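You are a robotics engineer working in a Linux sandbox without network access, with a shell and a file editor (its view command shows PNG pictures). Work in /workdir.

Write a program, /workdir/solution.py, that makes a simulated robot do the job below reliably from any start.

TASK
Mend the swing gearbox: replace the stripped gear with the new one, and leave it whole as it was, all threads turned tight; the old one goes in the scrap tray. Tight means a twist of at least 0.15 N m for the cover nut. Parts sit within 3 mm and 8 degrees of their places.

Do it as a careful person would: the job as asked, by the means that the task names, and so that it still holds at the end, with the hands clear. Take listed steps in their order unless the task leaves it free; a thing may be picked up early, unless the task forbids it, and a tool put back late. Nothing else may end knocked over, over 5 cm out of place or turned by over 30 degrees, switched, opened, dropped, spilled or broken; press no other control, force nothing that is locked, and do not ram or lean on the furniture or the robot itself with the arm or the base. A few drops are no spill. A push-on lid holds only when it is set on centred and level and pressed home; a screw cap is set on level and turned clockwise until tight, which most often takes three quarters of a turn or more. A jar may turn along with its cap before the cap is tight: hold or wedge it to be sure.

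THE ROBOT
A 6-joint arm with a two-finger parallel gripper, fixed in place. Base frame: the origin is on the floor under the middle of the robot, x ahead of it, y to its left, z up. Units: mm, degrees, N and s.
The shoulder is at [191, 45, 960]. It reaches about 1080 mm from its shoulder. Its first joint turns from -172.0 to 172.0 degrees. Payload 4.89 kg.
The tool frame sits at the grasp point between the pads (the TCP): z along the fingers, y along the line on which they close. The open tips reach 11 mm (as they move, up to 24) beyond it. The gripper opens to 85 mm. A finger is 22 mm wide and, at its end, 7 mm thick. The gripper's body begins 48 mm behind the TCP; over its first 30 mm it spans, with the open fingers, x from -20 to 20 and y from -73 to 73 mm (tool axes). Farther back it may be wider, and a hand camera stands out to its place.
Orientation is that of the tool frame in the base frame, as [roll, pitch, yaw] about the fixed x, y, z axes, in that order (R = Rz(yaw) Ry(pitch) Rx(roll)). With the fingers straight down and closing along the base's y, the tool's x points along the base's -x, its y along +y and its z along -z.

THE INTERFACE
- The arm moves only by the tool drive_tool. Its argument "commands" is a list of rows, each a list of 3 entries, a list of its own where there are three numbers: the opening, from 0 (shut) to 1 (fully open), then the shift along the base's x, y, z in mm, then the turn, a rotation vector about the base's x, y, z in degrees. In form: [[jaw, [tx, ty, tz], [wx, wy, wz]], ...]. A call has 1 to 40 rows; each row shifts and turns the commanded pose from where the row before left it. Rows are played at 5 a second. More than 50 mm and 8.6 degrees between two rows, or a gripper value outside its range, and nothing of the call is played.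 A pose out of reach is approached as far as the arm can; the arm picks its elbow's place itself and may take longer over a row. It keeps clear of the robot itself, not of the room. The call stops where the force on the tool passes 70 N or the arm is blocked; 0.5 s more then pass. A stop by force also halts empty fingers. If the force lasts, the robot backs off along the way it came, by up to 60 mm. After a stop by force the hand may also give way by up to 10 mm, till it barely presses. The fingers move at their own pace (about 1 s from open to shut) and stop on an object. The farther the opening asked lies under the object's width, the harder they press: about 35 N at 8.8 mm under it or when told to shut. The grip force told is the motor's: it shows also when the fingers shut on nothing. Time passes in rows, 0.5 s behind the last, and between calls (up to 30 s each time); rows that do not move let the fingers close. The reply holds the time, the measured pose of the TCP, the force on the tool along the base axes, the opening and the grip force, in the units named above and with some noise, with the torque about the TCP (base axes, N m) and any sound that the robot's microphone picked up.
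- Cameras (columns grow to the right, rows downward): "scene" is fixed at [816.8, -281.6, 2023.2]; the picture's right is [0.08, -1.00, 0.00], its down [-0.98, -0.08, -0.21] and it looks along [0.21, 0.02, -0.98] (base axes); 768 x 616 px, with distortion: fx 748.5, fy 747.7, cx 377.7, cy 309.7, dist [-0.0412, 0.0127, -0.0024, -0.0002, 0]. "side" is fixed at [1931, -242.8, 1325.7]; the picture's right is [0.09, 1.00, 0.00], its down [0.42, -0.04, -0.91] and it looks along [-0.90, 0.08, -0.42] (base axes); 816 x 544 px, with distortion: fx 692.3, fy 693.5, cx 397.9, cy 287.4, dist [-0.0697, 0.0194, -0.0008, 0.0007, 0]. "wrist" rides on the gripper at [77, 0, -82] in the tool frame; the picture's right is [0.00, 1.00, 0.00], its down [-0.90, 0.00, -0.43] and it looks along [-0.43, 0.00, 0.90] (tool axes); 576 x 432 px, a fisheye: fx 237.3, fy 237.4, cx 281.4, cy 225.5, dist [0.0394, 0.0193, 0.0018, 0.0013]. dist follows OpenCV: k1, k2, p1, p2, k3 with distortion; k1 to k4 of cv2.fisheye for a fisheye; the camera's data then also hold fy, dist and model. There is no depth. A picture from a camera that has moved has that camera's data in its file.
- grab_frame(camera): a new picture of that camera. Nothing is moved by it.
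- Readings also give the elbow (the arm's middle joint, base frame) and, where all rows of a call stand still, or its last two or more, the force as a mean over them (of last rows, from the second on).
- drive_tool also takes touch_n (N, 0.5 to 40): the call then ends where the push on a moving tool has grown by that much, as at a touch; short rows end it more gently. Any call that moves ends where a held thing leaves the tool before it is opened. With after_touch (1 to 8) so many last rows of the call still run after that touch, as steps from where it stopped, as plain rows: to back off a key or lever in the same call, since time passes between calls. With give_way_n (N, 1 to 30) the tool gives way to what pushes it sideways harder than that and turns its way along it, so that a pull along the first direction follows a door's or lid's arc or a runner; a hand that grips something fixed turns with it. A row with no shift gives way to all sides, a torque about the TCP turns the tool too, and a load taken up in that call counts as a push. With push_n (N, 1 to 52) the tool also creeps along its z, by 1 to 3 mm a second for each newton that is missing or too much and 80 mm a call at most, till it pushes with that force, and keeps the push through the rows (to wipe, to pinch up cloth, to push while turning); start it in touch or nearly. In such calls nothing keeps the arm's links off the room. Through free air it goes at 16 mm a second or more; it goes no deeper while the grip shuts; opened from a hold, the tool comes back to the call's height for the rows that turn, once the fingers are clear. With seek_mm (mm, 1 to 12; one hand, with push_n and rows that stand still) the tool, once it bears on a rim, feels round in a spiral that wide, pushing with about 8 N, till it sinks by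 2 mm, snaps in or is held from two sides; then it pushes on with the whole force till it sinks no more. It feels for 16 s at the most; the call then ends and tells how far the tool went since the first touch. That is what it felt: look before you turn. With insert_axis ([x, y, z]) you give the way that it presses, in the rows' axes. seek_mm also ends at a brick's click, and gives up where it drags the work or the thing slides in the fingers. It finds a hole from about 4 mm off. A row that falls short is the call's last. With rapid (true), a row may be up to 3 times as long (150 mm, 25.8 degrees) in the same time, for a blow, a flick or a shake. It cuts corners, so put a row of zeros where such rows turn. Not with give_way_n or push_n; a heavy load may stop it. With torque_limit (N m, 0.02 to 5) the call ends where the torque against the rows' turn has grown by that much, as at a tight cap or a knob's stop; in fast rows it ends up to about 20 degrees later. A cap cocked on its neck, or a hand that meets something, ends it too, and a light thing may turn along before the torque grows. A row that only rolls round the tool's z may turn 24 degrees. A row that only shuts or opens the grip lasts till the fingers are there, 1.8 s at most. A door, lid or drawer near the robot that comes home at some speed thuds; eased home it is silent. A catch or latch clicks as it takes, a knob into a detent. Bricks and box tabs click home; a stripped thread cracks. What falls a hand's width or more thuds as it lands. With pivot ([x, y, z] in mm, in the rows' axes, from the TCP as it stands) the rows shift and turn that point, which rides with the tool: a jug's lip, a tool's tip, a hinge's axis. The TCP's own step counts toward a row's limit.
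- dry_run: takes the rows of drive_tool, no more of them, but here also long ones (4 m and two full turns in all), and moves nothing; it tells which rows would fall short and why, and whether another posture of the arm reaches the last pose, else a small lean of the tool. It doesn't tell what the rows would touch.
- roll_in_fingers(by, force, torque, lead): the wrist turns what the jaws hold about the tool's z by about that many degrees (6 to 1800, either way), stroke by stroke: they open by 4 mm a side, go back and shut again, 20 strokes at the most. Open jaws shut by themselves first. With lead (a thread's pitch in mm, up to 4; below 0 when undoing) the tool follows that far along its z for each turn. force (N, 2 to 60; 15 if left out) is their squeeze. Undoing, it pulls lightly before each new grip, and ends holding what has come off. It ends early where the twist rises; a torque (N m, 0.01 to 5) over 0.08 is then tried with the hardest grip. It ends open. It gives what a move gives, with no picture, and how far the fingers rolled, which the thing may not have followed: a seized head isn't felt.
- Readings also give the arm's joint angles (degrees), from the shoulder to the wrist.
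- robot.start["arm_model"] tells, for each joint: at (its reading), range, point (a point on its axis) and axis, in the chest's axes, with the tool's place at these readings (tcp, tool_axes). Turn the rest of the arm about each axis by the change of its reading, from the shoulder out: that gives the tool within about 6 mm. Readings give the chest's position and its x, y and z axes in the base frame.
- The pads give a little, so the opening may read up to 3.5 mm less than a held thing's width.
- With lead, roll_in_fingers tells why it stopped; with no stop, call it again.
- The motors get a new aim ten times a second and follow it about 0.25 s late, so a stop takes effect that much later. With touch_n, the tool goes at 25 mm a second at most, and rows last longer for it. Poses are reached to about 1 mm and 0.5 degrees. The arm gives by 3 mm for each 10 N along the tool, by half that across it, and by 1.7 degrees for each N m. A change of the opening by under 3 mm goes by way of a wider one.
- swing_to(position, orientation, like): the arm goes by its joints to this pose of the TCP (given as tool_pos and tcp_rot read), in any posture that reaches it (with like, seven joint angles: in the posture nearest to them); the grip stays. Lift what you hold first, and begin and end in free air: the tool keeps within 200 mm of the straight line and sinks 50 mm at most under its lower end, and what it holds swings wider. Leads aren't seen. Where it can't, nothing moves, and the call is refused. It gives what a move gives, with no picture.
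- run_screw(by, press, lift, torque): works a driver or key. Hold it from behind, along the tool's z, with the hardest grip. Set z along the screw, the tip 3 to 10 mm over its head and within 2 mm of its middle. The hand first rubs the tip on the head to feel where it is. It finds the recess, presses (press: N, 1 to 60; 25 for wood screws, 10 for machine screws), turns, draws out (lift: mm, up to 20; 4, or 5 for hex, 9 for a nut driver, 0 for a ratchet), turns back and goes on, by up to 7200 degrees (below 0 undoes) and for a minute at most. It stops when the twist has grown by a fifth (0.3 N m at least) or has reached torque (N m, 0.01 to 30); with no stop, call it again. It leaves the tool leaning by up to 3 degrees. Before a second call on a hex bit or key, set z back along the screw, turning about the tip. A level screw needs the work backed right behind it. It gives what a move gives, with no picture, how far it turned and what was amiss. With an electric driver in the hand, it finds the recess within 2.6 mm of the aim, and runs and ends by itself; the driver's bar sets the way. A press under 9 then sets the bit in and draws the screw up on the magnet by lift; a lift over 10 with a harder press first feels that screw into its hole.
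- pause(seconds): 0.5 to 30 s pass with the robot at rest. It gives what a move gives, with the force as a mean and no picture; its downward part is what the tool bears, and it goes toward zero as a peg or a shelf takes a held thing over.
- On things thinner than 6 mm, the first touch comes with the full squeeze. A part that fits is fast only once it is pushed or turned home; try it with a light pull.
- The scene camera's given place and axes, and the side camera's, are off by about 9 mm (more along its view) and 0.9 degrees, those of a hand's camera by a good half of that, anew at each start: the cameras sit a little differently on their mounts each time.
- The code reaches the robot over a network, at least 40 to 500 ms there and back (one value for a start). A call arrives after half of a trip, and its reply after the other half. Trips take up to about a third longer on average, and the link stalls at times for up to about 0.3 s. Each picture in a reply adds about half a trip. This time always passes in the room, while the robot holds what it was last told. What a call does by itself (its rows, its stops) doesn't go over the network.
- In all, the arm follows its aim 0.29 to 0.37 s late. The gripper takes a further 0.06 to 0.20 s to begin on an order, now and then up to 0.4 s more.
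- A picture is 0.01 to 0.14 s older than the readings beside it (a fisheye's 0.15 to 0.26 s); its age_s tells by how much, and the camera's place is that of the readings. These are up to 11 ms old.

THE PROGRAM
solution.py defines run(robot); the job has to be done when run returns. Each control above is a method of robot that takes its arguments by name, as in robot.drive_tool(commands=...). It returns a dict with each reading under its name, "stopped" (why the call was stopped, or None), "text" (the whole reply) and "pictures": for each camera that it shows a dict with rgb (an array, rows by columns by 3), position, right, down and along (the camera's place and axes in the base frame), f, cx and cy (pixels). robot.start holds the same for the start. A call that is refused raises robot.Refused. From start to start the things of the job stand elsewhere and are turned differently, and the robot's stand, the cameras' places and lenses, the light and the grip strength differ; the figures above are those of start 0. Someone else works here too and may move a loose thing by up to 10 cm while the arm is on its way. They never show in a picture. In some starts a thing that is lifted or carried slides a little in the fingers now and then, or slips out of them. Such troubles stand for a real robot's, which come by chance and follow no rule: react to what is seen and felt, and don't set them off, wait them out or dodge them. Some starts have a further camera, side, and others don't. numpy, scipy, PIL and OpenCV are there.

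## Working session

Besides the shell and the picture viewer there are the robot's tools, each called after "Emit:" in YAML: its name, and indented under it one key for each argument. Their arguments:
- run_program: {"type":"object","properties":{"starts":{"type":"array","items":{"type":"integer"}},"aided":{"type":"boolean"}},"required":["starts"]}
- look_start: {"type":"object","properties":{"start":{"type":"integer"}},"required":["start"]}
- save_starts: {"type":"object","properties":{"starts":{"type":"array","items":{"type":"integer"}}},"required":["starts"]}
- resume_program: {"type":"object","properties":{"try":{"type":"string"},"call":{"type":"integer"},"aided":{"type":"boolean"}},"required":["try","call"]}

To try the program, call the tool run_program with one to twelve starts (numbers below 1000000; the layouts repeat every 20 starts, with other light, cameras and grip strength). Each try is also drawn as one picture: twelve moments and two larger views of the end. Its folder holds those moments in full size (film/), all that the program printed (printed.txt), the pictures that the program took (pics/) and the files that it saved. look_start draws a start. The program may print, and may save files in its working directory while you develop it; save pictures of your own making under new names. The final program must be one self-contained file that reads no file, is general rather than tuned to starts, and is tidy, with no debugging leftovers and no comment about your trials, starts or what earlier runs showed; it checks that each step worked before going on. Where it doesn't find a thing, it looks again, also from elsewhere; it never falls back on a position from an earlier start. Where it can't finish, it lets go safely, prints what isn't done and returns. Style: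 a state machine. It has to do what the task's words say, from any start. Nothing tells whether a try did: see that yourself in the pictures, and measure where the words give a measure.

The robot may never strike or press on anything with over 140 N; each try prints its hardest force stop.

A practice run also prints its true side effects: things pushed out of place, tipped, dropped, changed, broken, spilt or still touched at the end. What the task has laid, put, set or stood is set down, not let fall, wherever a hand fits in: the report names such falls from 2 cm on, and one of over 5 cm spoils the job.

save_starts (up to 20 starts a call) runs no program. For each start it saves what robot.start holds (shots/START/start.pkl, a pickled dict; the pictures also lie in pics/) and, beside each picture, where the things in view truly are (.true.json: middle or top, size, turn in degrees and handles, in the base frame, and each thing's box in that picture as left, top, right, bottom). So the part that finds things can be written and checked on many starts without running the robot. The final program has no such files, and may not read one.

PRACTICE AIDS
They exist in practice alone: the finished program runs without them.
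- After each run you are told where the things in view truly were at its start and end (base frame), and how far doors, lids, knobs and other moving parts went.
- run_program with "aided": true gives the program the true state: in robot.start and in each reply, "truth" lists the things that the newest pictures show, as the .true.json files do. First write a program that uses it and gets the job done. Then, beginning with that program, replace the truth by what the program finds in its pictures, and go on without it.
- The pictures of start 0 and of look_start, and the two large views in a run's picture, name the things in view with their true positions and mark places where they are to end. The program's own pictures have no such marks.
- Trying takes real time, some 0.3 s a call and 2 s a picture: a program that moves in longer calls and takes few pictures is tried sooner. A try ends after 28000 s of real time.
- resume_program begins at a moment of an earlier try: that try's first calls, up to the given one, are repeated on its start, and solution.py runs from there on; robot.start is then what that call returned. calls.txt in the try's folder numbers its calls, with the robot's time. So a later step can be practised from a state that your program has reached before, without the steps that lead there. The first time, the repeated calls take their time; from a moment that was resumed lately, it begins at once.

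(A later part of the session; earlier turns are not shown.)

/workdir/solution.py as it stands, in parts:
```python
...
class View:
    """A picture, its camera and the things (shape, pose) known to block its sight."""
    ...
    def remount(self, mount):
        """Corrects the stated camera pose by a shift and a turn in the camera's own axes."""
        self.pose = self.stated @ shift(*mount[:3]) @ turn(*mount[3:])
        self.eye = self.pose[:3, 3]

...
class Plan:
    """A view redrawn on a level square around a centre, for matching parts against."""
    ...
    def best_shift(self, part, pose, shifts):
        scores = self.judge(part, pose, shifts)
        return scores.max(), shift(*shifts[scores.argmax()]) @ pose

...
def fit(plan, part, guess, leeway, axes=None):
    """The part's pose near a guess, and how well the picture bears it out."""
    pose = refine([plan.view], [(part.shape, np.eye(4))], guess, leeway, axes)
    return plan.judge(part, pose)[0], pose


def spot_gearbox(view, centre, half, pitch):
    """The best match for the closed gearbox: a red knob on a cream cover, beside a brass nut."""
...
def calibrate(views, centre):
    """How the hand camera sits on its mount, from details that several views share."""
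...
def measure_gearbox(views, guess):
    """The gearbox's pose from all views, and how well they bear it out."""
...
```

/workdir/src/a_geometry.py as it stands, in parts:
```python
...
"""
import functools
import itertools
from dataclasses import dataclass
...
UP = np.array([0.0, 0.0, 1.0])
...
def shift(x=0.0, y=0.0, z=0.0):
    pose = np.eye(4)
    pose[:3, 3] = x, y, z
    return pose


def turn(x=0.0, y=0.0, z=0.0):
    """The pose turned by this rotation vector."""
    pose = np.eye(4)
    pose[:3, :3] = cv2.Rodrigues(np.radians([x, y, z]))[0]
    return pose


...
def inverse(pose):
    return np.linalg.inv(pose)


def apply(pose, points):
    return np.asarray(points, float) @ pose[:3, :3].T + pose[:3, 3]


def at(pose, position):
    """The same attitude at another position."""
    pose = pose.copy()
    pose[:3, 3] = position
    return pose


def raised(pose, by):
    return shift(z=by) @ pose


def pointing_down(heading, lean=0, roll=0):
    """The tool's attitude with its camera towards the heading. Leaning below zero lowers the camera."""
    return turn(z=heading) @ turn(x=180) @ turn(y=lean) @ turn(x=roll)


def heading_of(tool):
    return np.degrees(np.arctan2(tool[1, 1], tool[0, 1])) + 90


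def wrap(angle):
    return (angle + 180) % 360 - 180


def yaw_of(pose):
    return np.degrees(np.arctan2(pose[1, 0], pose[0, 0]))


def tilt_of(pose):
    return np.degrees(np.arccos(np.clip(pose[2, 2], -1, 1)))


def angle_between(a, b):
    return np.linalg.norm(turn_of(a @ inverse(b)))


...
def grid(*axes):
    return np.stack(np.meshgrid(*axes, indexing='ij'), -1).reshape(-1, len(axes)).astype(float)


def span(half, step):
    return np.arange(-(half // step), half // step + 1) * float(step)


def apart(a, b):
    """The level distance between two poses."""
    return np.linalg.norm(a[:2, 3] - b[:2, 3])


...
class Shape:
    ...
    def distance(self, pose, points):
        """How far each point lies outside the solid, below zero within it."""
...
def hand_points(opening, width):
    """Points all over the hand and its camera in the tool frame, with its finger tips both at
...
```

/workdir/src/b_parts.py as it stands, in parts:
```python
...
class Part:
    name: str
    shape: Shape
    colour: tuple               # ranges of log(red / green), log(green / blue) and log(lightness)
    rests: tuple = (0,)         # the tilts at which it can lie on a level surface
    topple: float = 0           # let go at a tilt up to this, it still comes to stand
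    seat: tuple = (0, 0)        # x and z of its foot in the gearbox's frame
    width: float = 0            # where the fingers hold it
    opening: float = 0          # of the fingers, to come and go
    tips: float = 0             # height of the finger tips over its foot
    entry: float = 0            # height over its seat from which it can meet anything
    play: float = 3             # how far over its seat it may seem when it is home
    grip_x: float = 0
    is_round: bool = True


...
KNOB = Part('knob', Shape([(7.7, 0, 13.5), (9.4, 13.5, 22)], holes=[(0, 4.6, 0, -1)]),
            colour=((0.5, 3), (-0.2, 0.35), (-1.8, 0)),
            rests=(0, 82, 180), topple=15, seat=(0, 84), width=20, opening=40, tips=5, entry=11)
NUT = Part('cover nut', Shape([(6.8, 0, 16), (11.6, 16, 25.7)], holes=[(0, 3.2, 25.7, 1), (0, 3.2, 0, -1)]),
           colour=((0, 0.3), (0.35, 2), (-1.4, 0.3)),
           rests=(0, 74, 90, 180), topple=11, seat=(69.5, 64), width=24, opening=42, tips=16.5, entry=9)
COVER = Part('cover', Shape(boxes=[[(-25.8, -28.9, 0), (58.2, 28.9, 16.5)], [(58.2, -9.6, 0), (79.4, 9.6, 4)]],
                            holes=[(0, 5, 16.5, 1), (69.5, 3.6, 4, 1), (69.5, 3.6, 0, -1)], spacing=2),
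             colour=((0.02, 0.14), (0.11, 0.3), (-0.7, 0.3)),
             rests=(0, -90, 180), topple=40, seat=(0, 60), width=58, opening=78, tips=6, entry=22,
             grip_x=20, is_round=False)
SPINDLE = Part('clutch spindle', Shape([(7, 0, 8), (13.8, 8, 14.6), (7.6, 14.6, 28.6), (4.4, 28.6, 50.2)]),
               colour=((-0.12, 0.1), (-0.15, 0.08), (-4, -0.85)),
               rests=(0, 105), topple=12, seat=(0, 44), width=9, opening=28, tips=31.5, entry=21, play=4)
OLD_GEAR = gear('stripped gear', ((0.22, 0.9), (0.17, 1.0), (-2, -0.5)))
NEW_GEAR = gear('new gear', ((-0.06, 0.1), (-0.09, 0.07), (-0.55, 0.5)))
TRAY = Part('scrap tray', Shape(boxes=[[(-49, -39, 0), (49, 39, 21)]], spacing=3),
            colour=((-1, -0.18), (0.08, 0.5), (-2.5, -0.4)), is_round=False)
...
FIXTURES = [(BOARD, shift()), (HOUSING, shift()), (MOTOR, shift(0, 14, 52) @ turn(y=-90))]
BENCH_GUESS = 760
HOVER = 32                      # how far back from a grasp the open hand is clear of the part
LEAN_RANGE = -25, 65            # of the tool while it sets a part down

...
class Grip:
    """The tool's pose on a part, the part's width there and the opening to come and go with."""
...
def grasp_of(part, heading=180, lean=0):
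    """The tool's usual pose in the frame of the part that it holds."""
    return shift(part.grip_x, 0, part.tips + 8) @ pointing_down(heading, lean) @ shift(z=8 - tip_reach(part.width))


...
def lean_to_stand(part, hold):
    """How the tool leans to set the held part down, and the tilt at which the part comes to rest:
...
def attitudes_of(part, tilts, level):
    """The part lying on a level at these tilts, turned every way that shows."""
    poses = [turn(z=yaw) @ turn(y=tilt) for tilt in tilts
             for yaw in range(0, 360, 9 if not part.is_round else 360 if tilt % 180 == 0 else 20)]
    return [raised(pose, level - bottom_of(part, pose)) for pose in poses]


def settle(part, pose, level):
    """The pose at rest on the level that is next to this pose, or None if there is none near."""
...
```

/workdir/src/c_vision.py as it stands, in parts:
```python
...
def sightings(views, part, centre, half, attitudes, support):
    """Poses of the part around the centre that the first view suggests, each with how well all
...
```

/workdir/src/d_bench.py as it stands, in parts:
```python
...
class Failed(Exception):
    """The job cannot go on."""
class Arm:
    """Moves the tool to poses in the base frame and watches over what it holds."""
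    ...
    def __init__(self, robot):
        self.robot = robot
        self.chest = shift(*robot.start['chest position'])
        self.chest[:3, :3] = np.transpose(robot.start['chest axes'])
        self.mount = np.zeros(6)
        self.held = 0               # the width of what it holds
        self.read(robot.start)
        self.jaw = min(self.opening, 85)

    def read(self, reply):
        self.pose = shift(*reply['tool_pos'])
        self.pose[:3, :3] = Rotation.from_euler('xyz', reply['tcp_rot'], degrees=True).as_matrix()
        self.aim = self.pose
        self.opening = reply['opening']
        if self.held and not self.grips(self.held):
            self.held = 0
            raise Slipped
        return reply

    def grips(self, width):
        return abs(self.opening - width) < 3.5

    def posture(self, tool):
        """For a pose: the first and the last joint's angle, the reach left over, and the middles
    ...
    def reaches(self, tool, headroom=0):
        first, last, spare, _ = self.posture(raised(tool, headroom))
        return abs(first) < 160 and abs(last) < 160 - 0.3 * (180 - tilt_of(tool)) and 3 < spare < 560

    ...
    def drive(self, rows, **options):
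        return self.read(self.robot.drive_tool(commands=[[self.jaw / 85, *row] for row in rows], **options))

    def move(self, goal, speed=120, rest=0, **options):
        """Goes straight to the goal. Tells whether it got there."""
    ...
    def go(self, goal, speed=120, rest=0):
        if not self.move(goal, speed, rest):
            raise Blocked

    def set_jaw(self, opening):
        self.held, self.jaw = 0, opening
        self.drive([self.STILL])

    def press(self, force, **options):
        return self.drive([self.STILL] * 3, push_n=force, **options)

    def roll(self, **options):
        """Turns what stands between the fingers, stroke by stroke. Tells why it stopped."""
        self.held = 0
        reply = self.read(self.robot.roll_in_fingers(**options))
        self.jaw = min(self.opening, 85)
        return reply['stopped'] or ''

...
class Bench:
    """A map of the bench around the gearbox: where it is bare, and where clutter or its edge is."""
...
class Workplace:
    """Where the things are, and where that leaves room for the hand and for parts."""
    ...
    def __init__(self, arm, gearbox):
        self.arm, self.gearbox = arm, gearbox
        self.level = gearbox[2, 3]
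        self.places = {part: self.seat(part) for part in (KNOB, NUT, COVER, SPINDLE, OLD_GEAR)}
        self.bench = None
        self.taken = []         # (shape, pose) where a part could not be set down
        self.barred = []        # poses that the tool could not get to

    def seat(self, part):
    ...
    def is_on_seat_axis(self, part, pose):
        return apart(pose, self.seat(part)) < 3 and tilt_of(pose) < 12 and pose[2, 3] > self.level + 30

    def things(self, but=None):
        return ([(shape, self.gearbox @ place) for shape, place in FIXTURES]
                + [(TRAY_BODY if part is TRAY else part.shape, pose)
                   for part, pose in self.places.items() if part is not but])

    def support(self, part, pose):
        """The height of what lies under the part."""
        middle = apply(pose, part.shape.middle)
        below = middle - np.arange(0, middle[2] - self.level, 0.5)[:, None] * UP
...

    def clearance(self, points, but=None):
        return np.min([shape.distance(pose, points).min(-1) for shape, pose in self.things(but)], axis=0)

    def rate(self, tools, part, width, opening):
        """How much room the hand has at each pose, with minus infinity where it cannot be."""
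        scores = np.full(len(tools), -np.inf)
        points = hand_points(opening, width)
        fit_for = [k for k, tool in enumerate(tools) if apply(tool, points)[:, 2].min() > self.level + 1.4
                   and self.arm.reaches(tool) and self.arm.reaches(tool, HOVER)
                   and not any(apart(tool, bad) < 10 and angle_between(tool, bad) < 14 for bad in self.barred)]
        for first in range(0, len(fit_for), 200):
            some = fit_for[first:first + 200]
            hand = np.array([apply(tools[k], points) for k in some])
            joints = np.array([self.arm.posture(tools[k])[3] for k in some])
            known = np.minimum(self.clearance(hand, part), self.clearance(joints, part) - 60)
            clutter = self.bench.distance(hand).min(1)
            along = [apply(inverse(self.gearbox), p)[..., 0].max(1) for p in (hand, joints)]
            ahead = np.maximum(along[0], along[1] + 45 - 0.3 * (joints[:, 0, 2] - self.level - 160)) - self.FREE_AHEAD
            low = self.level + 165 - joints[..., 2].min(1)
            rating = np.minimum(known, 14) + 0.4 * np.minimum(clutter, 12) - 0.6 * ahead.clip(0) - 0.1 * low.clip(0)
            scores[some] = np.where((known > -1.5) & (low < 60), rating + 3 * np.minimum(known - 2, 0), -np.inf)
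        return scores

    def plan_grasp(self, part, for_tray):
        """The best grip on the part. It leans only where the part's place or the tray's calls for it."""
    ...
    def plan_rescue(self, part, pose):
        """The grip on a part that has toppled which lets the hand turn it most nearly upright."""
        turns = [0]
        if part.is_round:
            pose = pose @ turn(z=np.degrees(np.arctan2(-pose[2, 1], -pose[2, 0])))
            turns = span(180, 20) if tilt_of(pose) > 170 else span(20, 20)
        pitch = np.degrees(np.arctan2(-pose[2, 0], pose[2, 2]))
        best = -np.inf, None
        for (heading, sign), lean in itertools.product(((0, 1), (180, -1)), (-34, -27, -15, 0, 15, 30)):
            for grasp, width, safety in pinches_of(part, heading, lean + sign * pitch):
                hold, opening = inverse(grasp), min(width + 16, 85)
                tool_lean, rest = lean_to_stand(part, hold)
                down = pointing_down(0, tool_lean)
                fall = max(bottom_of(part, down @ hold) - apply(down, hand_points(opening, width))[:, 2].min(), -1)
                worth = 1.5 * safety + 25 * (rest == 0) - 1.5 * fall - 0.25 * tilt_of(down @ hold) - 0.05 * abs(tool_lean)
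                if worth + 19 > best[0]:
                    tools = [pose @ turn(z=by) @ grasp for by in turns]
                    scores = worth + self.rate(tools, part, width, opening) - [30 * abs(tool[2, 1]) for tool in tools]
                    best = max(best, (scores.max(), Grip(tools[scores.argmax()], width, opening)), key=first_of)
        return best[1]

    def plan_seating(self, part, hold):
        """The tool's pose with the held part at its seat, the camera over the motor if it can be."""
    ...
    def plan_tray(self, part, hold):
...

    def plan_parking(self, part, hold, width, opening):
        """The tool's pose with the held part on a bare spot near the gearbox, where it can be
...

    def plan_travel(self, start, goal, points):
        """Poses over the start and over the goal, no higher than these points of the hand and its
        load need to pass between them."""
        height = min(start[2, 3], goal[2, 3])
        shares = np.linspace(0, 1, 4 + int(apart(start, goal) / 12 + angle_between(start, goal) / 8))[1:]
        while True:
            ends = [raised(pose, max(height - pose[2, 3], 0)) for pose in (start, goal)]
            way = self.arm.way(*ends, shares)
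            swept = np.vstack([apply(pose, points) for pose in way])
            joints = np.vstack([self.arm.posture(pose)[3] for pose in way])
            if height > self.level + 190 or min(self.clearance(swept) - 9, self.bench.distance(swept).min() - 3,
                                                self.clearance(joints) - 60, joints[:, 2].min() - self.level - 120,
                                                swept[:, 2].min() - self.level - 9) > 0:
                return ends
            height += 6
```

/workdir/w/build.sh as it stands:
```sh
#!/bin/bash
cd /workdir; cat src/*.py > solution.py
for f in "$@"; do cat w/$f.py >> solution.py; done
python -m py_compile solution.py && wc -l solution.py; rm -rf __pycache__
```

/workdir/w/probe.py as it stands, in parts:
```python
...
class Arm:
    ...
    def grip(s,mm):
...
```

```bash
cd /workdir; cp src/f_job.py w/f_job_old.txt; cat > src/f_job.py <<'E'


# ---------------------------------------------------------------- the job

BENCH, SCRAP, SEAT = 'on the bench', 'in the scrap tray', 'at its seat'
STEPS = [(KNOB, BENCH), (NUT, BENCH), (COVER, BENCH), (SPINDLE, BENCH), (OLD_GEAR, SCRAP),
         (NEW_GEAR, SEAT), (SPINDLE, SEAT), (COVER, SEAT), (NUT, SEAT), (KNOB, SEAT)]

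# The hand over the gearbox while surveying: x, y, z, heading, lean, roll.
SURVEY = [(20, -30, 240, 180, 0, 0), (30, 0, 155, 180, 0, 20), (20, 0, 165, 135, -20, 0), (20, -30, 200, 90, 0, 0),
          (30, 0, 155, 180, 0, -20), (20, 0, 155, 225, 20, 0), (20, 10, 155, 270, 0, 0), (30, 0, 145, 180, 0, 0)]
# The spots in the gearbox's frame over which the hand looks for a lost thing.
LOOKOUTS = [(20, -100), (20, 100), (130, -70), (130, 90), (-90, -100), (-90, 120), (20, 200), (20, 0)]
SEEN = 0.43                     # the least score of a sighting that is believed
NUT_TORQUE = 0.25
MOST_TRIES = 24


class Job:
    """The state machine. Each state is a method that returns the next state."""

    def __init__(self, robot):
        self.robot, self.arm = robot, Arm(robot)
        self.work = None
        self.steps = list(STEPS)
        self.tries = 0              # spent on the present step
        self.grip = None
        self.hold = None            # the held part's pose in the tool frame
        self.misfits = 0            # how often the part did not go where this hold should take it
        self.target = None          # the tool's pose for the next grasp or set-down
        self.bound = None           # where the held part is going now
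        self.rounds = 0             # of turning that the nut may still take to run down its thread
        self.is_tight = False

    @property
    def part(self):
        return self.steps[0][0]

    @property
    def goal(self):
        return self.steps[0][1]

    def run(self):
        state = self.find_gearbox
        while state:
            try:
                state = state()
            except Slipped:
                print(f'The {self.part.name} slipped.')
                state = self.recover
            except Blocked:
                print('The hand did not get through.')
                state = self.back_off
            except (Failed, self.robot.Refused) as trouble:
                print(f'Stopping: {trouble}.')
                state = self.give_up

    def count_try(self):
        self.tries += 1
        if self.tries > MOST_TRIES:
            raise Failed('too many tries')

    # ---- finding the way about

    def find_gearbox(self):
        """Spots the gearbox from afar and makes sure of it from above."""
        arm = self.arm
        travel_height = max(arm.pose[2, 3], BENCH_GUESS + 300)
        for pictures, level in self.distant_looks(travel_height):
            centre = np.r_[apply(arm.chest, (350, 0, 0))[:2], level]
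            spotted = [spot_gearbox(View(picture), centre, 1000, 2) for picture in pictures]
            for score, guess in sorted(spotted, key=first_of, reverse=True):
                if score < 0.25:
                    break
                above = guess @ shift(*SURVEY[0][:3]) @ pointing_down(180)
                arm.move(at(arm.pose, (*arm.pose[:2, 3], travel_height)), speed=170)
                if arm.move(at(above, (*above[:2, 3], travel_height)), speed=170):
                    arm.go(above, rest=2)
                score, guess = spot_gearbox(arm.look(), guess[:3, 3], 200, 1.5)
                if score > SEEN:
                    self.work = Workplace(arm, guess)
                    return self.survey
        raise Failed('the gearbox was not found')

    def distant_looks(self, height):
        """Pictures to search, each time with a guess of the bench's height."""
        pictures = self.robot.start['pictures']
        yield [pictures['scene']], BENCH_GUESS
        yield [picture for camera, picture in pictures.items() if camera != 'scene'], BENCH_GUESS
        for bearing in (-70, 0, 70):
            lookout = self.arm.chest @ turn(z=bearing) @ shift(560) @ pointing_down(180, -15)
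            self.arm.move(at(lookout, (*lookout[:2, 3], height + 40)), speed=170, rest=2)
            fresh = [self.robot.grab_frame(camera=camera)['pictures'][camera] for camera in ('scene', 'wrist')]
            for level in BENCH_GUESS + np.array([0, 70, -70]):
                yield fresh, level

    def survey(self):
        """Calibrates the hand camera, measures the gearbox and maps the bench."""
        arm, guess = self.arm, self.work.gearbox
        views = []
        for x, y, z, *attitude in SURVEY:
            tool = guess @ shift(x, y, z + 2 * self.tries) @ pointing_down(*attitude)
            if abs(arm.posture(tool)[1]) > 165:
                tool = tool @ turn(z=180)
            arm.move(tool, speed=150, rest=2)
            views.append(arm.look())
        for _ in range(5):
            self.count_try()
        mount = calibrate(views, guess[:3, 3] + 5 * UP)
        if mount is None:
            return self.survey
        arm.mount = mount
        for view in views:
            view.remount(mount)
        score, gearbox = measure_gearbox(views, guess)
        work = self.work = Workplace(arm, gearbox)
        if score < 0.6:
            return self.survey
        for thing in TRAY, NEW_GEAR:
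            for first in 0, 3, 6:
                score, pose = work.sight(thing, views[first:] + views[:first], apply(gearbox, (30, 0, 0)), 250, [0])
                if score > SEEN + 0.1:
                    work.places[thing] = pose
                    break
        work.bench = Bench(views, gearbox[:3, 3], work.things())
        self.tries = 0
        return self.approach

    def search(self, thing):
        """Looks for a thing, standing or toppled: where it was last, then all round the gearbox."""
        work = self.work
        spots = [apply(work.gearbox, (x, y, 0)) for x, y in LOOKOUTS]
        if thing in work.lost:
            spots.insert(0, work.lost[thing])
        for spot in spots:
            score, pose = work.sight(thing, self.look_down_on(spot), spot, 150, thing.rests)
            if score > SEEN - 0.1 and (score < SEEN or apart(pose, shift(*spot)) > 60):
                spot = apply(pose, thing.shape.middle)
                score, pose = work.sight(thing, self.look_down_on(spot), spot, 60, thing.rests)
            if score > SEEN:
                work.places[thing] = pose
                return
        raise Failed(f'the {thing.name} was not found')

    def look_down_on(self, spot):
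        views = []
        for lookout in self.work.plan_lookouts(spot):
            self.travel(lookout)
            views.append(self.look())
        return views

    def confirm(self, thing):
        """Looks whether a thing is where it is thought to be, and measures it anew."""
        work = self.work
        score, pose = work.sight_again(thing, self.look())
        if score > SEEN - 0.12 * (tilt_of(pose) > 12):
            work.places[thing] = pose
        else:
            print(f'The {thing.name} is not where it was.')
            work.doubt(thing)
        return thing in work.places

    def look(self):
        view = self.arm.look()
        if self.arm.held:
            view.blinds.append((self.part.shape, self.arm.pose @ self.hold))
        return view

    def travel(self, goal):
        """Goes up, across and down, no higher than is needed."""
        arm = self.arm
        openings = round(arm.opening), round(arm.held or arm.jaw)
        points = hand_points(max(openings), min(openings))
        if arm.held:
            points = np.vstack([points, apply(self.hold, self.part.shape.wire[::4, :3])])
        speed = 90 if arm.held else 150
        if apart(arm.pose, goal) > 4 or angle_between(arm.pose, goal) > 4:
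            for pose in self.work.plan_travel(arm.pose, goal, points):
                if np.abs(pose - arm.pose).max() > 1 and not np.allclose(pose, goal):
                    arm.go(pose, speed)
        arm.go(goal, speed, rest=2)

    # ---- taking a part

    def approach(self):
        """Brings the open hand over the part, until the part is seen right under it."""
        self.count_try()
        part, work = self.part, self.work
        self.target = self.bound = None
        for thing in [TRAY, part] if self.goal == SCRAP else [part]:
            if thing not in work.places:
                self.search(thing)
        expected = work.places[part]
        self.grip = work.plan_grasp(part, self.goal == SCRAP)
        if self.grip is None:
            if self.goal == SCRAP and work.is_in_tray(part):
                return self.next_step
            print(f'The hand cannot get at the {part.name}.')
            work.doubt(part)
            return self.approach
        self.target, self.arm.jaw = self.grip.tool, self.grip.opening
        self.travel(backed(self.target, HOVER))
        if not self.confirm(part):
            return self.approach
        self.target = work.places[part] @ inverse(expected) @ self.grip.tool
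        return self.approach if apart(self.target, self.grip.tool) > 5 else self.grasp

    def grasp(self):
        part, arm, work = self.part, self.arm, self.work
        place = work.places[part]
        arm.go(backed(self.target, HOVER - 6), speed=40)
        if arm.move(self.target, speed=20, touch_n=6):
            arm.set_jaw(0)
        if arm.jaw or not arm.grips(self.grip.width):
            print(f'The fingers missed the {part.name}.')
            arm.set_jaw(self.grip.opening)
            work.doubt(part)
            return self.back_off
        work.doubted.clear()
        self.hold, self.misfits = inverse(self.target) @ place, 0
        self.hold[[0, 2], 3] = (inverse(arm.pose) @ place)[[0, 2], 3]
        if part is NUT and work.is_on_seat_axis(NUT, place):
            return self.tighten if self.rounds else self.unscrew
        return self.lift

    def unscrew(self):
        """Turns the nut back for one round of strokes, after which the hand takes it afresh."""
        if 'come off' not in self.arm.roll(by=-1800, force=30, lead=-1):
            return self.release
        self.arm.set_jaw(0)
        self.hold = inverse(grasp_of(NUT))
        return self.lift

    def lift(self):
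        """Draws the part straight up until it is clear."""
        part, arm, work = self.part, self.arm, self.work
        start, place = arm.pose, work.places[part]
        arm.take(self.grip.width)
        rise = part.entry + 6 if place[2, 3] > work.level + 30 else 10
        if not arm.move(raised(start, rise), speed=12, touch_n=30):
            print(f'The {part.name} does not come free.')
            arm.move(start, speed=12, touch_n=10)
            return self.release
        work.forget(part)
        arm.go(raised(arm.aim, 6), speed=40, rest=2)
        self.measure_hold()
        return self.carry

    def measure_hold(self):
        """Sees how far the part has slid in the fingers."""
        part, arm = self.part, self.arm
        pose = arm.pose @ self.hold
        plan = Plan(arm.look(), apply(pose, part.shape.middle), part.shape.radius + 50)
        _, pose = plan.best_shift(part, pose, grid([0], [0], np.arange(-14, 6, 0.7)))
        score, pose = fit(plan, part, pose, (0.3, 0, 4, 0, 0.7, 0), arm.pose)
        if score > 0.3:
            self.hold = inverse(arm.pose) @ pose

    # ---- putting it in its place

    def carry(self):
        """Takes the part over its goal, or over a spot on the bench if this hold does not serve the goal."""
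        self.count_try()
        part, work = self.part, self.work
        self.bound, self.target = self.goal, None
        if self.bound == SEAT and self.misfits < 2:
            self.target = work.plan_seating(part, self.hold)
        elif self.bound == SCRAP and self.misfits < 2 and TRAY in work.places:
            self.target = work.plan_tray(part, self.hold)
        if self.target is None:
            self.bound, self.target = BENCH, work.plan_parking(part, self.hold, self.grip.width, self.grip.opening)
        if self.target is None:
            raise Failed(f'there is no room for the {part.name}')
        self.travel(raised(self.target, part.entry + 14 if self.bound == SEAT else 36))
        if self.bound == SCRAP:
            expected = work.places[TRAY]
            if not self.confirm(TRAY) or apart(expected, work.places[TRAY]) > 6:
                return self.carry
        goal = self.target @ self.hold
        self.measure_hold()
        self.target = at(self.target, (goal - self.target @ self.hold + self.target)[:3, 3])
        return self.insert if self.bound == SEAT else self.set_down

    def set_down(self):
        """Lowers the part until it touches. A touch at the wrong height sends it elsewhere once."""
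        part, arm, work = self.part, self.arm, self.work
        goal = self.target @ self.hold
        touched = not arm.move(raised(self.target, -8), speed=11, touch_n=3)
        self.measure_hold()
        place = arm.pose @ self.hold
        as_planned = touched and abs((place - goal)[2, 3]) < 3.5
        if not as_planned and not self.misfits:
            print(f'The {part.name} cannot stand there.')
            self.misfits += 1
            work.taken.append((part.shape, goal))
            arm.go(raised(self.target, 36), speed=40)
            return self.carry
        standing = settle(part, place, work.support(part, place))
        if as_planned and self.grip.is_upright and not self.misfits and standing is not None:
            work.places[part] = standing
        else:
            work.lost[part] = apply(place, part.shape.middle)
        return self.release

    def height_over_seat(self):
        return (self.arm.pose @ self.hold - self.work.seat(self.part))[2, 3]

    def insert(self):
        """Lowers the part onto its seat, feeling for the way in where it bears too early."""
        part, arm = self.part, self.arm
        arm.go(raised(self.target, part.entry + 4), speed=30)
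        arm.move(raised(self.target, -4), speed=8, touch_n=3)
        for feel in {}, dict(seek_mm=4, insert_axis=[0, 0, -1]), dict(seek_mm=6, insert_axis=[0, 0, -1]):
            arm.press(12 if part is KNOB else 8, **feel)
            self.measure_hold()
            if self.height_over_seat() < part.play + THREAD_LENGTH * (part is NUT):
                self.work.places[part] = self.work.seat(part)
                return self.start_thread if part is NUT else self.release
        print(f'The {part.name} did not go in.')
        self.misfits += 1
        arm.go(raised(arm.pose, part.entry + 14 - self.height_over_seat()), speed=20)
        return self.carry

    def start_thread(self):
        self.arm.drive([([0, 0, 0], [0, 0, -20])] * 6, push_n=5, torque_limit=0.15)
        self.rounds = 5
        return self.tighten

    def tighten(self):
        """Turns the nut on for one round of strokes, after which the hand takes it afresh."""
        self.is_tight = 'twist' in self.arm.roll(by=1800, force=25, lead=1, torque=NUT_TORQUE)
        self.rounds = 0 if self.is_tight else self.rounds - 1
        self.bound = SEAT if self.is_tight else None
        return self.release

    def release(self):
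        arm = self.arm
        arm.set_jaw(self.grip.opening)
        arm.go(backed(arm.pose, HOVER), speed=40, rest=2)
        if angle_between(arm.pose, self.target) > 10:
            self.travel(backed(self.target, HOVER))
        return self.verify if self.bound == self.goal else self.approach

    def verify(self):
        """Goes on to the next step only if the part is seen where this one wants it."""
        part, work = self.part, self.work
        if part not in work.places or not self.confirm(part):
            self.search(part)
        has_arrived = {BENCH: work.is_parked, SCRAP: work.is_in_tray, SEAT: work.is_seated}[self.goal]
        return self.next_step if has_arrived(part) else self.approach

    def next_step(self):
        print(f'The {self.part.name} is {self.goal}.')
        self.steps.pop(0)
        self.tries = 0
        return self.approach if self.steps else self.finish

    # ---- trouble and the end

    def recover(self):
        """Goes after a part that has left the fingers, or puts down one that has shifted in them."""
        arm, work = self.arm, self.work
        arm.set_jaw(0)
        work.places.pop(self.part, None)
        self.rounds = 0
        if arm.opening > 4:
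            arm.take(arm.opening)
            self.misfits = 2
            return self.carry
        work.lost[self.part] = (arm.held_at + arm.pose[:3, 3]) / 2
        arm.set_jaw(self.grip.opening)
        return self.approach

    def back_off(self):
        """Draws the hand back, and counts against the pose that it did not get to."""
        self.count_try()
        arm, work = self.arm, self.work
        arm.move(raised(arm.pose, HOVER) if arm.held else backed(arm.pose, HOVER), speed=40)
        if work is None:
            return self.find_gearbox
        if self.target is not None:
            work.barred.append(self.target)
        return self.carry if arm.held else self.approach

    def give_up(self):
        """Puts down what is held, lifts the hand clear and tells what is left undone."""
        arm, work = self.arm, self.work
        with contextlib.suppress(Slipped, Blocked, self.robot.Refused):
            if arm.held:
                tool = work.plan_parking(self.part, self.hold, self.grip.width, self.grip.opening)
                if tool is not None:
                    self.travel(raised(tool, 36))
                arm.move(raised(arm.pose, work.level - arm.pose[2, 3]), speed=12, touch_n=3)
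        with contextlib.suppress(self.robot.Refused):
            arm.set_jaw(min(arm.opening + 16, 85))
            arm.move(raised(arm.pose, 70), speed=40, touch_n=20)
        for part, goal in self.steps:
            print(f'Not done: the {part.name} {goal}.')

    def finish(self):
        self.arm.move(raised(self.arm.pose, 70))
        print('The gearbox is mended.')


def run(robot):
    Job(robot).run()
E
python - <<'E'
import re
def sub(f,a,b,n=1):
    s=open(f).read(); assert s.count(a)>=1,(f,a); open(f,'w').write(s.replace(a,b) if n==0 else s.replace(a,b,n))
A='/workdir/src/a_geometry.py'; B='/workdir/src/b_parts.py'; D='/workdir/src/d_bench.py'
sub(A,'import functools\n','import contextlib\nimport functools\n')
sub(A,'def pointing_down(','''def backed(tool, by):
    return tool @ shift(z=-by)


def pointing_down(''')
sub(B,'is_round=False)\n\n\n\ndef hollow_box','is_round=False)\n\n\ndef hollow_box')
sub(B,'''    opening: float


def seat_of''','''    opening: float
    is_upright: bool = True     # whether the part stands as it is taken


def seat_of''')
sub(B,'BENCH_GUESS = 760\n','BENCH_GUESS = 760\nTHREAD_LENGTH = 4               # how much higher than home the nut stands before it is turned on\n')
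sub(D,'''        self.held = 0               # the width of what it holds
''','''        self.held = 0               # the width of what it holds
        self.held_at = None         # where the tool was when it last felt that
''')
sub(D,'''        if self.held and not self.grips(self.held):
            self.held = 0
            raise Slipped
        return reply
''','''        if self.held:
            self.take(self.held)
        return reply

    def take(self, width):
        """Makes sure that the fingers hold something of this width, now and after every move."""
        if not self.grips(width):
            self.held = 0
            raise Slipped
        self.held, self.held_at = width, self.pose[:3, 3]
''')
sub(D,'''        self.mount = np.zeros(6)
        self.held = 0               # the width of what it holds
        self.held_at = None         # where the tool was when it last felt that
        self.read(robot.start)
''','''        self.mount = np.zeros(6)
        self.held = 0               # the width of what it holds
        self.read(robot.start)
        self.held_at = self.pose[:3, 3]
''')
sub(D,'''        self.bench = None
        self.taken''','''        self.bench = None
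        self.lost = {}          # for a thing without a place, the spot where it was last
        self.doubted = []       # poses in which a thing was believed to be, and was not
        self.taken''')
sub(D,'''    def things(self, but=None):''','''    def is_parked(self, part):
        return tilt_of(self.places[part]) < 12 and self.places[part][2, 3] < self.level + 12

    def is_in_tray(self, part):
        middle = apply(self.places[part], part.shape.middle)
        return TRAY in self.places and TRAY.shape.distance(self.places[TRAY], (*middle[:2], self.level + 10)) < -8

    def forget(self, thing):
        self.lost[thing] = apply(self.places.pop(thing), thing.shape.middle)

    def doubt(self, thing):
        self.doubted.append(self.places[thing])
        self.forget(thing)

    def things(self, but=None):''')
sub(D,'''    def clearance(self, points, but=None):''','''    def sight(self, thing, views, spot, half, tilts):
        """The score and pose of the best sighting around the spot. A part that can have fallen
        is also looked for in the housing, on the cover and at its seat."""
        found = [(0, self.gearbox)]
        if views:
            areas = [(spot, half, 0, tilts)]
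            over_gearbox = apply(self.gearbox, (25, 0, 0))
            if len(tilts) > 1 and np.linalg.norm((over_gearbox - spot)[:2]) < half + 30:
                areas += [(over_gearbox, 40, 42, range(0, 126, 25)), (over_gearbox, 40, 72, tilts)]
                found.append(self.sight_at_seat(thing, views[0]))
            for centre, half, height, tilts in areas:
                found += sightings(views, thing, np.r_[centre[:2], self.level + height + 12], half,
                                   attitudes_of(thing, tilts, self.level + height), self.support)
        return max(((score - 0.15 * sum(apart(pose, wrong) < 6 and pose[:3, 2] @ wrong[:3, 2] > 0.9
                                        for wrong in self.doubted), pose) for score, pose in found), key=first_of)

    def sight_at_seat(self, part, view):
        """The score and pose of the part on its seat's axis, at whatever height it shows."""
        seat = self.seat(part)
        plan = Plan(view, apply(seat, part.shape.middle), part.shape.radius + 50)
        _, pose = plan.best_shift(part, seat, grid([0], [0], np.arange(-2, part.entry + 4)))
        score, pose = fit(plan, part, pose, (0.5, 0.5, 3, 0, 0, 0))
        rise = (pose - seat)[2, 3]
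        return score, seat if rise < part.play else raised(seat, rise)

    def sight_again(self, thing, view):
        """The score and pose of a thing close to its known place."""
        pose = self.places[thing]
        if self.is_on_seat_axis(thing, pose):
            return self.sight_at_seat(thing, view)
        plan = Plan(view, apply(pose, thing.shape.middle), thing.shape.radius + 50)
        _, pose = plan.best_shift(thing, pose, grid(span(12, 1.5), span(12, 1.5), [0]))
        return fit(plan, thing, pose, (5, 5, 0, 0, 0, 0 if thing.is_round and abs(pose[2, 2]) > 0.99 else 8))

    def clearance(self, points, but=None):''')
sub(D,'''                   and self.arm.reaches(tool) and self.arm.reaches(tool, HOVER)
                   and not any(apart(tool, bad) < 10 and angle_between(tool, bad) < 14 for bad in self.barred)]''','''                   and self.arm.reaches(tool) and self.arm.reaches(tool, HOVER)]''')
sub(D,'''            scores[some] = np.where((known > -1.5) & (low < 60), rating + 3 * np.minimum(known - 2, 0), -np.inf)
''','''            scores[some] = np.where((known > -1.5) & (low < 60), rating + 3 * np.minimum(known - 2, 0), -np.inf)
        for k, bad in itertools.product(fit_for, self.barred):
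            scores[k] -= 15 * (apart(tools[k], bad) < 10 and angle_between(tools[k], bad) < 14)
''')
sub(D,"Grip(tools[scores.argmax()], width, opening)), key=first_of)","Grip(tools[scores.argmax()], width, opening, False)), key=first_of)")
sub(D,'''    def plan_travel(self, start, goal, points):''','''    def plan_lookouts(self, spot):
        """Two poses of the hand from which its camera sees the spot."""
        x, y, _ = apply(inverse(self.gearbox), spot)
        lookouts = [self.gearbox @ shift(share * min(x + 15, self.FREE_AHEAD - 60), share * y, 145) @ pointing_down(heading)
                    for share in (1, 0.8, 0.5) for heading in (180, 135 if y > -40 else 225)]
        return [lookout for lookout in lookouts if self.arm.reaches(lookout)][:2]

    def plan_travel(self, start, goal, points):''')
E
cat > w/harness.py <<'E'


# ======== development harness
import pickle as _pk, time as _tm
np.set_printoptions(suppress=True,precision=1,linewidth=200)
_TN={KNOB:'swing knob',NUT:'cover nut',COVER:'gearbox cover',SPINDLE:'clutch spindle',OLD_GEAR:'stripped gear',NEW_GEAR:'new gear',TRAY:'scrap tray'}
class _Robot:
    def __init__(s,r):
        s.r=r; s.start=r.start; s.Refused=r.Refused; s.f=open('log.txt','w'); s.job=None; s.truth={}; s.n=0; s.calls=0; s.state=''; s.last=r.start; s.take(r.start)
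    def take(s,rep):
        tr=rep.get('truth',[])
        if isinstance(tr,dict): tr=tr.get('things',[])
        s.seen=[t['name'] for t in tr]
        for t in tr: s.truth[t['name']]=t
    def G(s,p):
        w=s.job and s.job.work
        return apply(inverse(w.gearbox),p) if w else np.array(p)
    def say(s,*a): print(*a,file=s.f); s.f.flush()
    def __getattr__(s,name):
        def call(**k):
            rep=getattr(s.r,name)(**k); s.calls+=1
            if name=='grab_frame':
                s.take(rep); s.n+=1; j=s.job
                d=dict(pic=rep['pictures'][k['camera']],tool=j.arm.pose,opening=j.arm.opening,truth=dict(s.truth),seen=s.seen,mount=j.arm.mount,G=j.work and j.work.gearbox,places={p.name:q for p,q in j.work.places.items()} if j.work else {},hold=j.hold,held=j.arm.held,part=j.steps and j.part.name,left=len(j.steps),grip=j.grip and vars(j.grip))
                _pk.dump(d,open(f'snap_{s.n:03d}_{s.state}.pkl','wb')); s.say('   ',s.calls,'SNAP',s.n); return rep
            if 'tool_pos' not in rep: return rep
            s.last=rep
            extra=[l for l in rep['text'].split('\n') if l.split(':')[0] not in ('time','tool_pos','tcp_rot','force','wrist_torque','opening','grasp_force','joint angles','elbow','chest position','chest axes',"joints allow a turn about the tool's z of",'mean force')]
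            R=np.eye(4); R[:3,:3]=Rotation.from_euler('xyz',rep['tcp_rot'],degrees=True).as_matrix()
            y=yaw_of(s.job.work.gearbox) if s.job.work else 0
            o={a:b for a,b in k.items() if a!='commands'}
            s.say('   ',s.calls,name[:5],len(k.get('commands',[])),o or '','t',rep['time'],'p',s.G(rep['tool_pos']),'h %.0f/%.0f'%(wrap(heading_of(R)-y),tilt_of(R@turn(x=180))),'F',rep['force'],'op',rep['opening'],'j7',rep['joint angles'][-1],[e[:95] for e in extra] or '')
            return rep
        return call
    def cmp(s,part,pose):
        t=s.truth.get(_TN[part]); o=f'{s.G(pose[:3,3])} tilt {tilt_of(pose):.1f}'
        if t: o+=f' err {s.G(apply(pose,part.shape.middle))-s.G(t["centre"])} truetilt {t["tilt"]}'+('' if _TN[part] in s.seen else ' (old)')
        return o
def run(robot):
    R=_Robot(robot); job=Job(R); R.job=job
    def state(name):
        f=getattr(job,name)
        def g():
            R.state=name; R.say('==',name,job.steps and job.part.name,'try',job.tries,'cpu %.0f'%_tm.process_time()); return f()
        setattr(job,name,g)
    for n in _STATES:
        if hasattr(job,n): state(n)
    def after(obj,name,fn):
        f=getattr(obj,name)
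        def g(*a,**k):
            r=f(*a,**k); fn(r,*a); return r
        setattr(obj,name,g)
    after(Workplace,'sight',lambda r,w,t,*a:R.say('  sight',t.name,'%.2f'%r[0],R.cmp(t,r[1])))
    after(Workplace,'sight_again',lambda r,w,t,*a:R.say('  again',t.name,'%.2f'%r[0],R.cmp(t,r[1])))
    after(Workplace,'plan_rescue',lambda r,w,t,p:R.say('  rescue',r and (R.G(r.tool[:3,3]),'lean %.0f'%tilt_of(r.tool@turn(x=180)),'in part',(inverse(p)@r.tool)[:3,3],r.width,lean_to_stand(t,inverse(r.tool)@p))))
    g=globals(); f0=g['fit']
    def fit2(*a,**k):
        r=f0(*a,**k); R.fit=r[0]; return r
    g['fit']=fit2
    after(job,'measure_hold',lambda r:R.say('  hold','%.2f'%R.fit,(job.hold@grasp_of(job.part))[:3,3],R.cmp(job.part,job.arm.pose@job.hold)))
    def pr(*a): R.say('!!',*a); __builtins__['print'](*a) if isinstance(__builtins__,dict) else __builtins__.print(*a)
    g['print']=lambda *a: R.say('!!',*a) if a and str(a[0]).endswith(('bench.','seat.','tray.')) else pr(*a)
    if '_dev' in g: g['_dev'](job,R)
    job.run(); print('time',R.last['time'],'cpu %.0f'%_tm.process_time(),'pics',R.n,'calls',R.calls)
_STATES='find_gearbox survey approach grasp unscrew lift carry set_down insert start_thread tighten release verify recover back_off give_up finish'.split()
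E
w/build.sh harness; python -m pyflakes solution.py 2>/dev/null | head
```

```text
1497 solution.py
```

```bash
cd /workdir; cat > w/sub.py <<'E'
def sub(f,a,b,n=1):
    f='/workdir/src/'+{'a':'a_geometry.py','b':'b_parts.py','c':'c_vision.py','d':'d_bench.py','f':'f_job.py'}[f]
    s=open(f).read(); assert s.count(a)>=1,(f,a); assert n==0 or s.count(a)==1,('many',f,a); open(f,'w').write(s.replace(a,b))
E
cd w; python - <<'E'
from sub import sub
sub('f','''    def count_try(self):
        self.tries += 1
''','''    def count_try(self, weight=1):
        self.tries += weight
''')
sub('f','''        for _ in range(5):
            self.count_try()
''','''        self.count_try(5)
''')
sub('f','''at(self.target, (goal - self.target @ self.hold + self.target)[:3, 3])''','''shift(*(goal - self.target @ self.hold)[:3, 3]) @ self.target''')
sub('f','''        work.doubted.clear()
''','''        arm.take(self.grip.width)
        work.doubted.clear()
''')
sub('f','''        self.arm.set_jaw(0)
        self.hold = inverse(grasp_of(NUT))
''','''        self.arm.set_jaw(0)
        self.arm.take(NUT.width)
        self.hold = inverse(grasp_of(NUT))
''')
sub('f','''        arm.take(self.grip.width)
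        rise =''','''        rise =''')
E
./build.sh harness
```

```text
1497 solution.py
```

Emit:
run_program:
  starts: [13,4,9]
  aided: true

```text
start 13: the program crashed; ended at 0 s after 0 calls; force stops 0; side effects: none; picture: runs/024_start13/film.png
truly, at the start (base frame, mm): new gear middle [958.0, -203.0, 774.0], turned 47.0 degrees; gearbox cover middle [898.0, -141.0, 828.0], turned 45.0 degrees; cover nut middle [928.0, -111.0, 837.0], turned 45.0 degrees; swing knob middle [879.0, -160.0, 855.0], turned 45.0 degrees; scrap top [1023.0, -51.0, 764.0], turned 48.0 degrees
truly, at the end (base frame, mm): new gear middle [958.0, -203.0, 774.0], turned 47.0 degrees; gearbox cover middle [898.0, -141.0, 828.0], turned 45.0 degrees; cover nut middle [928.0, -111.0, 837.0], turned 45.0 degrees; swing knob middle [879.0, -160.0, 855.0], turned 45.0 degrees; scrap top [1023.0, -51.0, 764.0], turned 48.0 degrees
Traceback (most recent call last):
  File "solution.py", line 1496, in run
    job.run(); print('time',R.last['time'],'cpu %.0f'%_tm.process_time(),'pics',R.n,'calls',R.calls)
    ~~~~~~~^^
  File "solution.py", line 1073, in run
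    state = state()
  File "solution.py", line 1476, in g
    R.state=name; R.say('==',name,job.steps and job.part.name,'try',job.tries,'cpu %.0f'%_tm.process_time()); return f()
                  ~~~~~^^^^^^^^^^^^^^^^^^^^^^^^^^^^^^^^^^^^^^^^^^^^^^^^^^^^^^^^^^^^^^^^^^^^^^^^^^^^^^^^^^^^^
  File "solution.py", line 1450, in say
    def say(s,*a): print(*a,file=s.f); s.f.flush()
                   ~~~~~^^^^^^^^^^^^^
TypeError: run.<locals>.<lambda>() got an unexpected keyword argument 'file'

start 4: the program crashed; ended at 0 s after 0 calls; force stops 0; side effects: none; picture: runs/024_start4/film.png
truly, at the start (base frame, mm): new gear middle [764.0, -330.0, 774.0], turned 2.0 degrees; clutch spindle middle [773.0, -195.0, 829.0], turned 45.0 degrees; gearbox cover middle [792.0, -176.0, 828.0], turned 45.0 degrees; cover nut middle [822.0, -146.0, 837.0], turned 45.0 degrees; swing knob middle [773.0, -195.0, 855.0], turned 45.0 degrees; scrap top [897.0, -90.0, 764.0], turned -71.0 degrees; woven basket middle [585.0, 87.0, 809.0], turned -135.0 degrees; cream fan top cover middle [368.0, 110.0, 817.0], turned -65.0 degrees; cream fan stator middle [368.0, 110.0, 837.0], turned -65.0 degrees; cream fan bottom cover middle [368.0, 110.0, 778.0], turned -65.0 degrees; steel mesh middle [693.0, 226.0, 762.0], turned -135.0 degrees; steel bush middle [471.0, 293.0, 770.0], turned -135.0 degrees; insulating tape middle [566.0, -99.0, 769.0], turned -135.0 degrees; winding wire spool middle [597.0, 335.0, 787.0], turned -135.0 degrees; paint brush middle [757.0, 50.0, 768.0], turned -127.0 degrees; wire brush middle [774.0, -25.0, 780.0], turned -138.0 degrees
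truly, at the end (base frame, mm): new gear middle [764.0, -330.0, 774.0], turned 2.0 degrees; clutch spindle middle [773.0, -195.0, 829.0], turned 45.0 degrees; gearbox cover middle [792.0, -176.0, 828.0], turned 45.0 degrees; cover nut middle [822.0, -146.0, 837.0], turned 45.0 degrees; swing knob middle [773.0, -195.0, 855.0], turned 45.0 degrees; scrap top [897.0, -90.0, 764.0], turned -71.0 degrees; woven basket middle [585.0, 87.0, 809.0], turned -135.0 degrees; cream fan top cover middle [368.0, 110.0, 817.0], turned -65.0 degrees; cream fan stator middle [368.0, 110.0, 837.0], turned -65.0 degrees; cream fan bottom cover middle [368.0, 110.0, 778.0], turned -65.0 degrees; steel mesh middle [693.0, 226.0, 762.0], turned -135.0 degrees; steel bush middle [471.0, 293.0, 770.0], turned -135.0 degrees; insulating tape middle [566.0, -99.0, 769.0], turned -135.0 degrees; winding wire spool middle [597.0, 335.0, 787.0], turned -135.0 degrees; paint brush middle [757.0, 50.0, 768.0], turned -127.0 degrees; wire brush middle [774.0, -25.0, 780.0], turned -138.0 degrees
Traceback (most recent call last):
  File "solution.py", line 1496, in run
    job.run(); print('time',R.last['time'],'cpu %.0f'%_tm.process_time(),'pics',R.n,'calls',R.calls)
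    ~~~~~~~^^
  File "solution.py", line 1073, in run
    state = state()
  File "solution.py", line 1476, in g
    R.state=name; R.say('==',name,job.steps and job.part.name,'try',job.tries,'cpu %.0f'%_tm.process_time()); return f()
                  ~~~~~^^^^^^^^^^^^^^^^^^^^^^^^^^^^^^^^^^^^^^^^^^^^^^^^^^^^^^^^^^^^^^^^^^^^^^^^^^^^^^^^^^^^^
  File "solution.py", line 1450, in say
    def say(s,*a): print(*a,file=s.f); s.f.flush()
                   ~~~~~^^^^^^^^^^^^^
TypeError: run.<locals>.<lambda>() got an unexpected keyword argument 'file'

start 9: the program crashed; ended at 0 s after 0 calls; force stops 0; side effects: none; picture: runs/024_start9/film.png
truly, at the start (base frame, mm): new gear middle [809.0, -317.0, 774.0], turned -150.0 degrees; clutch spindle middle [738.0, -231.0, 829.0], turned 45.0 degrees; gearbox cover middle [757.0, -212.0, 828.0], turned 45.0 degrees; cover nut middle [787.0, -182.0, 837.0], turned 45.0 degrees; swing knob middle [738.0, -231.0, 855.0], turned 45.0 degrees; scrap top [849.0, -114.0, 764.0], turned -146.0 degrees; woven basket middle [549.0, 52.0, 809.0], turned -135.0 degrees; insulating tape middle [530.0, -134.0, 769.0], turned -135.0 degrees; wire brush middle [739.0, -60.0, 780.0], turned -138.0 degrees; paint brush middle [721.0, 14.0, 768.0], turned -127.0 degrees; cream fan top cover middle [332.0, 75.0, 817.0], turned -65.0 degrees; cream fan stator middle [332.0, 75.0, 837.0], turned -65.0 degrees; steel mesh middle [658.0, 191.0, 762.0], turned -135.0 degrees; cream fan bottom cover middle [332.0, 75.0, 778.0], turned -65.0 degrees; winding wire spool middle [562.0, 300.0, 787.0], turned -135.0 degrees; steel bush middle [435.0, 258.0, 770.0], turned -135.0 degrees
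truly, at the end (base frame, mm): new gear middle [809.0, -317.0, 774.0], turned -150.0 degrees; clutch spindle middle [738.0, -231.0, 829.0], turned 45.0 degrees; gearbox cover middle [757.0, -212.0, 828.0], turned 45.0 degrees; cover nut middle [787.0, -182.0, 837.0], turned 45.0 degrees; swing knob middle [738.0, -231.0, 855.0], turned 45.0 degrees; scrap top [849.0, -114.0, 764.0], turned -146.0 degrees; woven basket middle [549.0, 52.0, 809.0], turned -135.0 degrees; insulating tape middle [530.0, -134.0, 769.0], turned -135.0 degrees; wire brush middle [739.0, -60.0, 780.0], turned -138.0 degrees; paint brush middle [721.0, 14.0, 768.0], turned -127.0 degrees; cream fan top cover middle [332.0, 75.0, 817.0], turned -65.0 degrees; cream fan stator middle [332.0, 75.0, 837.0], turned -65.0 degrees; steel mesh middle [658.0, 191.0, 762.0], turned -135.0 degrees; cream fan bottom cover middle [332.0, 75.0, 778.0], turned -65.0 degrees; winding wire spool middle [562.0, 300.0, 787.0], turned -135.0 degrees; steel bush middle [435.0, 258.0, 770.0], turned -135.0 degrees
Traceback (most recent call last):
  File "solution.py", line 1496, in run
    job.run(); print('time',R.last['time'],'cpu %.0f'%_tm.process_time(),'pics',R.n,'calls',R.calls)
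    ~~~~~~~^^
  File "solution.py", line 1073, in run
    state = state()
  File "solution.py", line 1476, in g
    R.state=name; R.say('==',name,job.steps and job.part.name,'try',job.tries,'cpu %.0f'%_tm.process_time()); return f()
                  ~~~~~^^^^^^^^^^^^^^^^^^^^^^^^^^^^^^^^^^^^^^^^^^^^^^^^^^^^^^^^^^^^^^^^^^^^^^^^^^^^^^^^^^^^^
  File "solution.py", line 1450, in say
    def say(s,*a): print(*a,file=s.f); s.f.flush()
                   ~~~~~^^^^^^^^^^^^^
TypeError: run.<locals>.<lambda>() got an unexpected keyword argument 'file'
```

```bash
cd /workdir/w; python - <<'E'
s=open('harness.py').read()
s=s.replace("def say(s,*a): print(*a,file=s.f); s.f.flush()","def say(s,*a): s.f.write(' '.join(map(str,a))+'\\n'); s.f.flush()")
s=s.replace("__builtins__['print'](*a) if isinstance(__builtins__,dict) else __builtins__.print(*a)","_bi.print(*a)").replace("import pickle as _pk,","import builtins as _bi, pickle as _pk,")
open('harness.py','w').write(s)
E
./build.sh harness
```

```text
1497 solution.py
```

Emit:
run_program:
  starts: [13]
  aided: true

```text
start 13: the program ran to its end; ended at 938 s after 312 calls; force stops 0; side effects: none; picture: runs/025_start13/film.png
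truly, at the start (base frame, mm): new gear middle [958.0, -203.0, 774.0], turned 47.0 degrees; gearbox cover middle [898.0, -141.0, 828.0], turned 45.0 degrees; cover nut middle [928.0, -111.0, 837.0], turned 45.0 degrees; swing knob middle [879.0, -160.0, 855.0], turned 45.0 degrees; scrap top [1023.0, -51.0, 764.0], turned 48.0 degrees
truly, at the end (base frame, mm): new gear middle [899.0, -140.0, 818.0], turned 111.0 degrees; gearbox cover middle [898.0, -141.0, 828.0], turned 45.0 degrees; cover nut middle [928.0, -111.0, 837.0], turned 18.0 degrees; swing knob middle [880.0, -160.0, 855.0], turned 54.0 degrees; stripped gear middle [1025.0, -50.0, 778.0], turned 15.0 degrees; scrap top [1023.0, -51.0, 764.0], turned 48.0 degrees; wire brush middle [880.0, 11.0, 780.0], turned -138.0 degrees; scrap tray middle [1023.0, -51.0, 771.0], turned 48.0 degrees; insulating tape middle [672.0, -64.0, 769.0], turned -135.0 degrees; paint brush middle [863.0, 85.0, 768.0], turned -127.0 degrees; woven basket middle [690.0, 123.0, 809.0], turned -135.0 degrees
truly, parts that move: top drawer slides from 0 (shut) to 340 (open) mm: 12 at the start, 12 to 12 on the way, 12 at the end; tare key slides from 0 (shut) to 2 (open) mm: -0 at the start, -0 to -0 on the way, -0 at the end
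The cover slipped.
The new gear cannot stand there.
The gearbox is mended.
time 937.5 cpu 121 pics 85 calls 312
```

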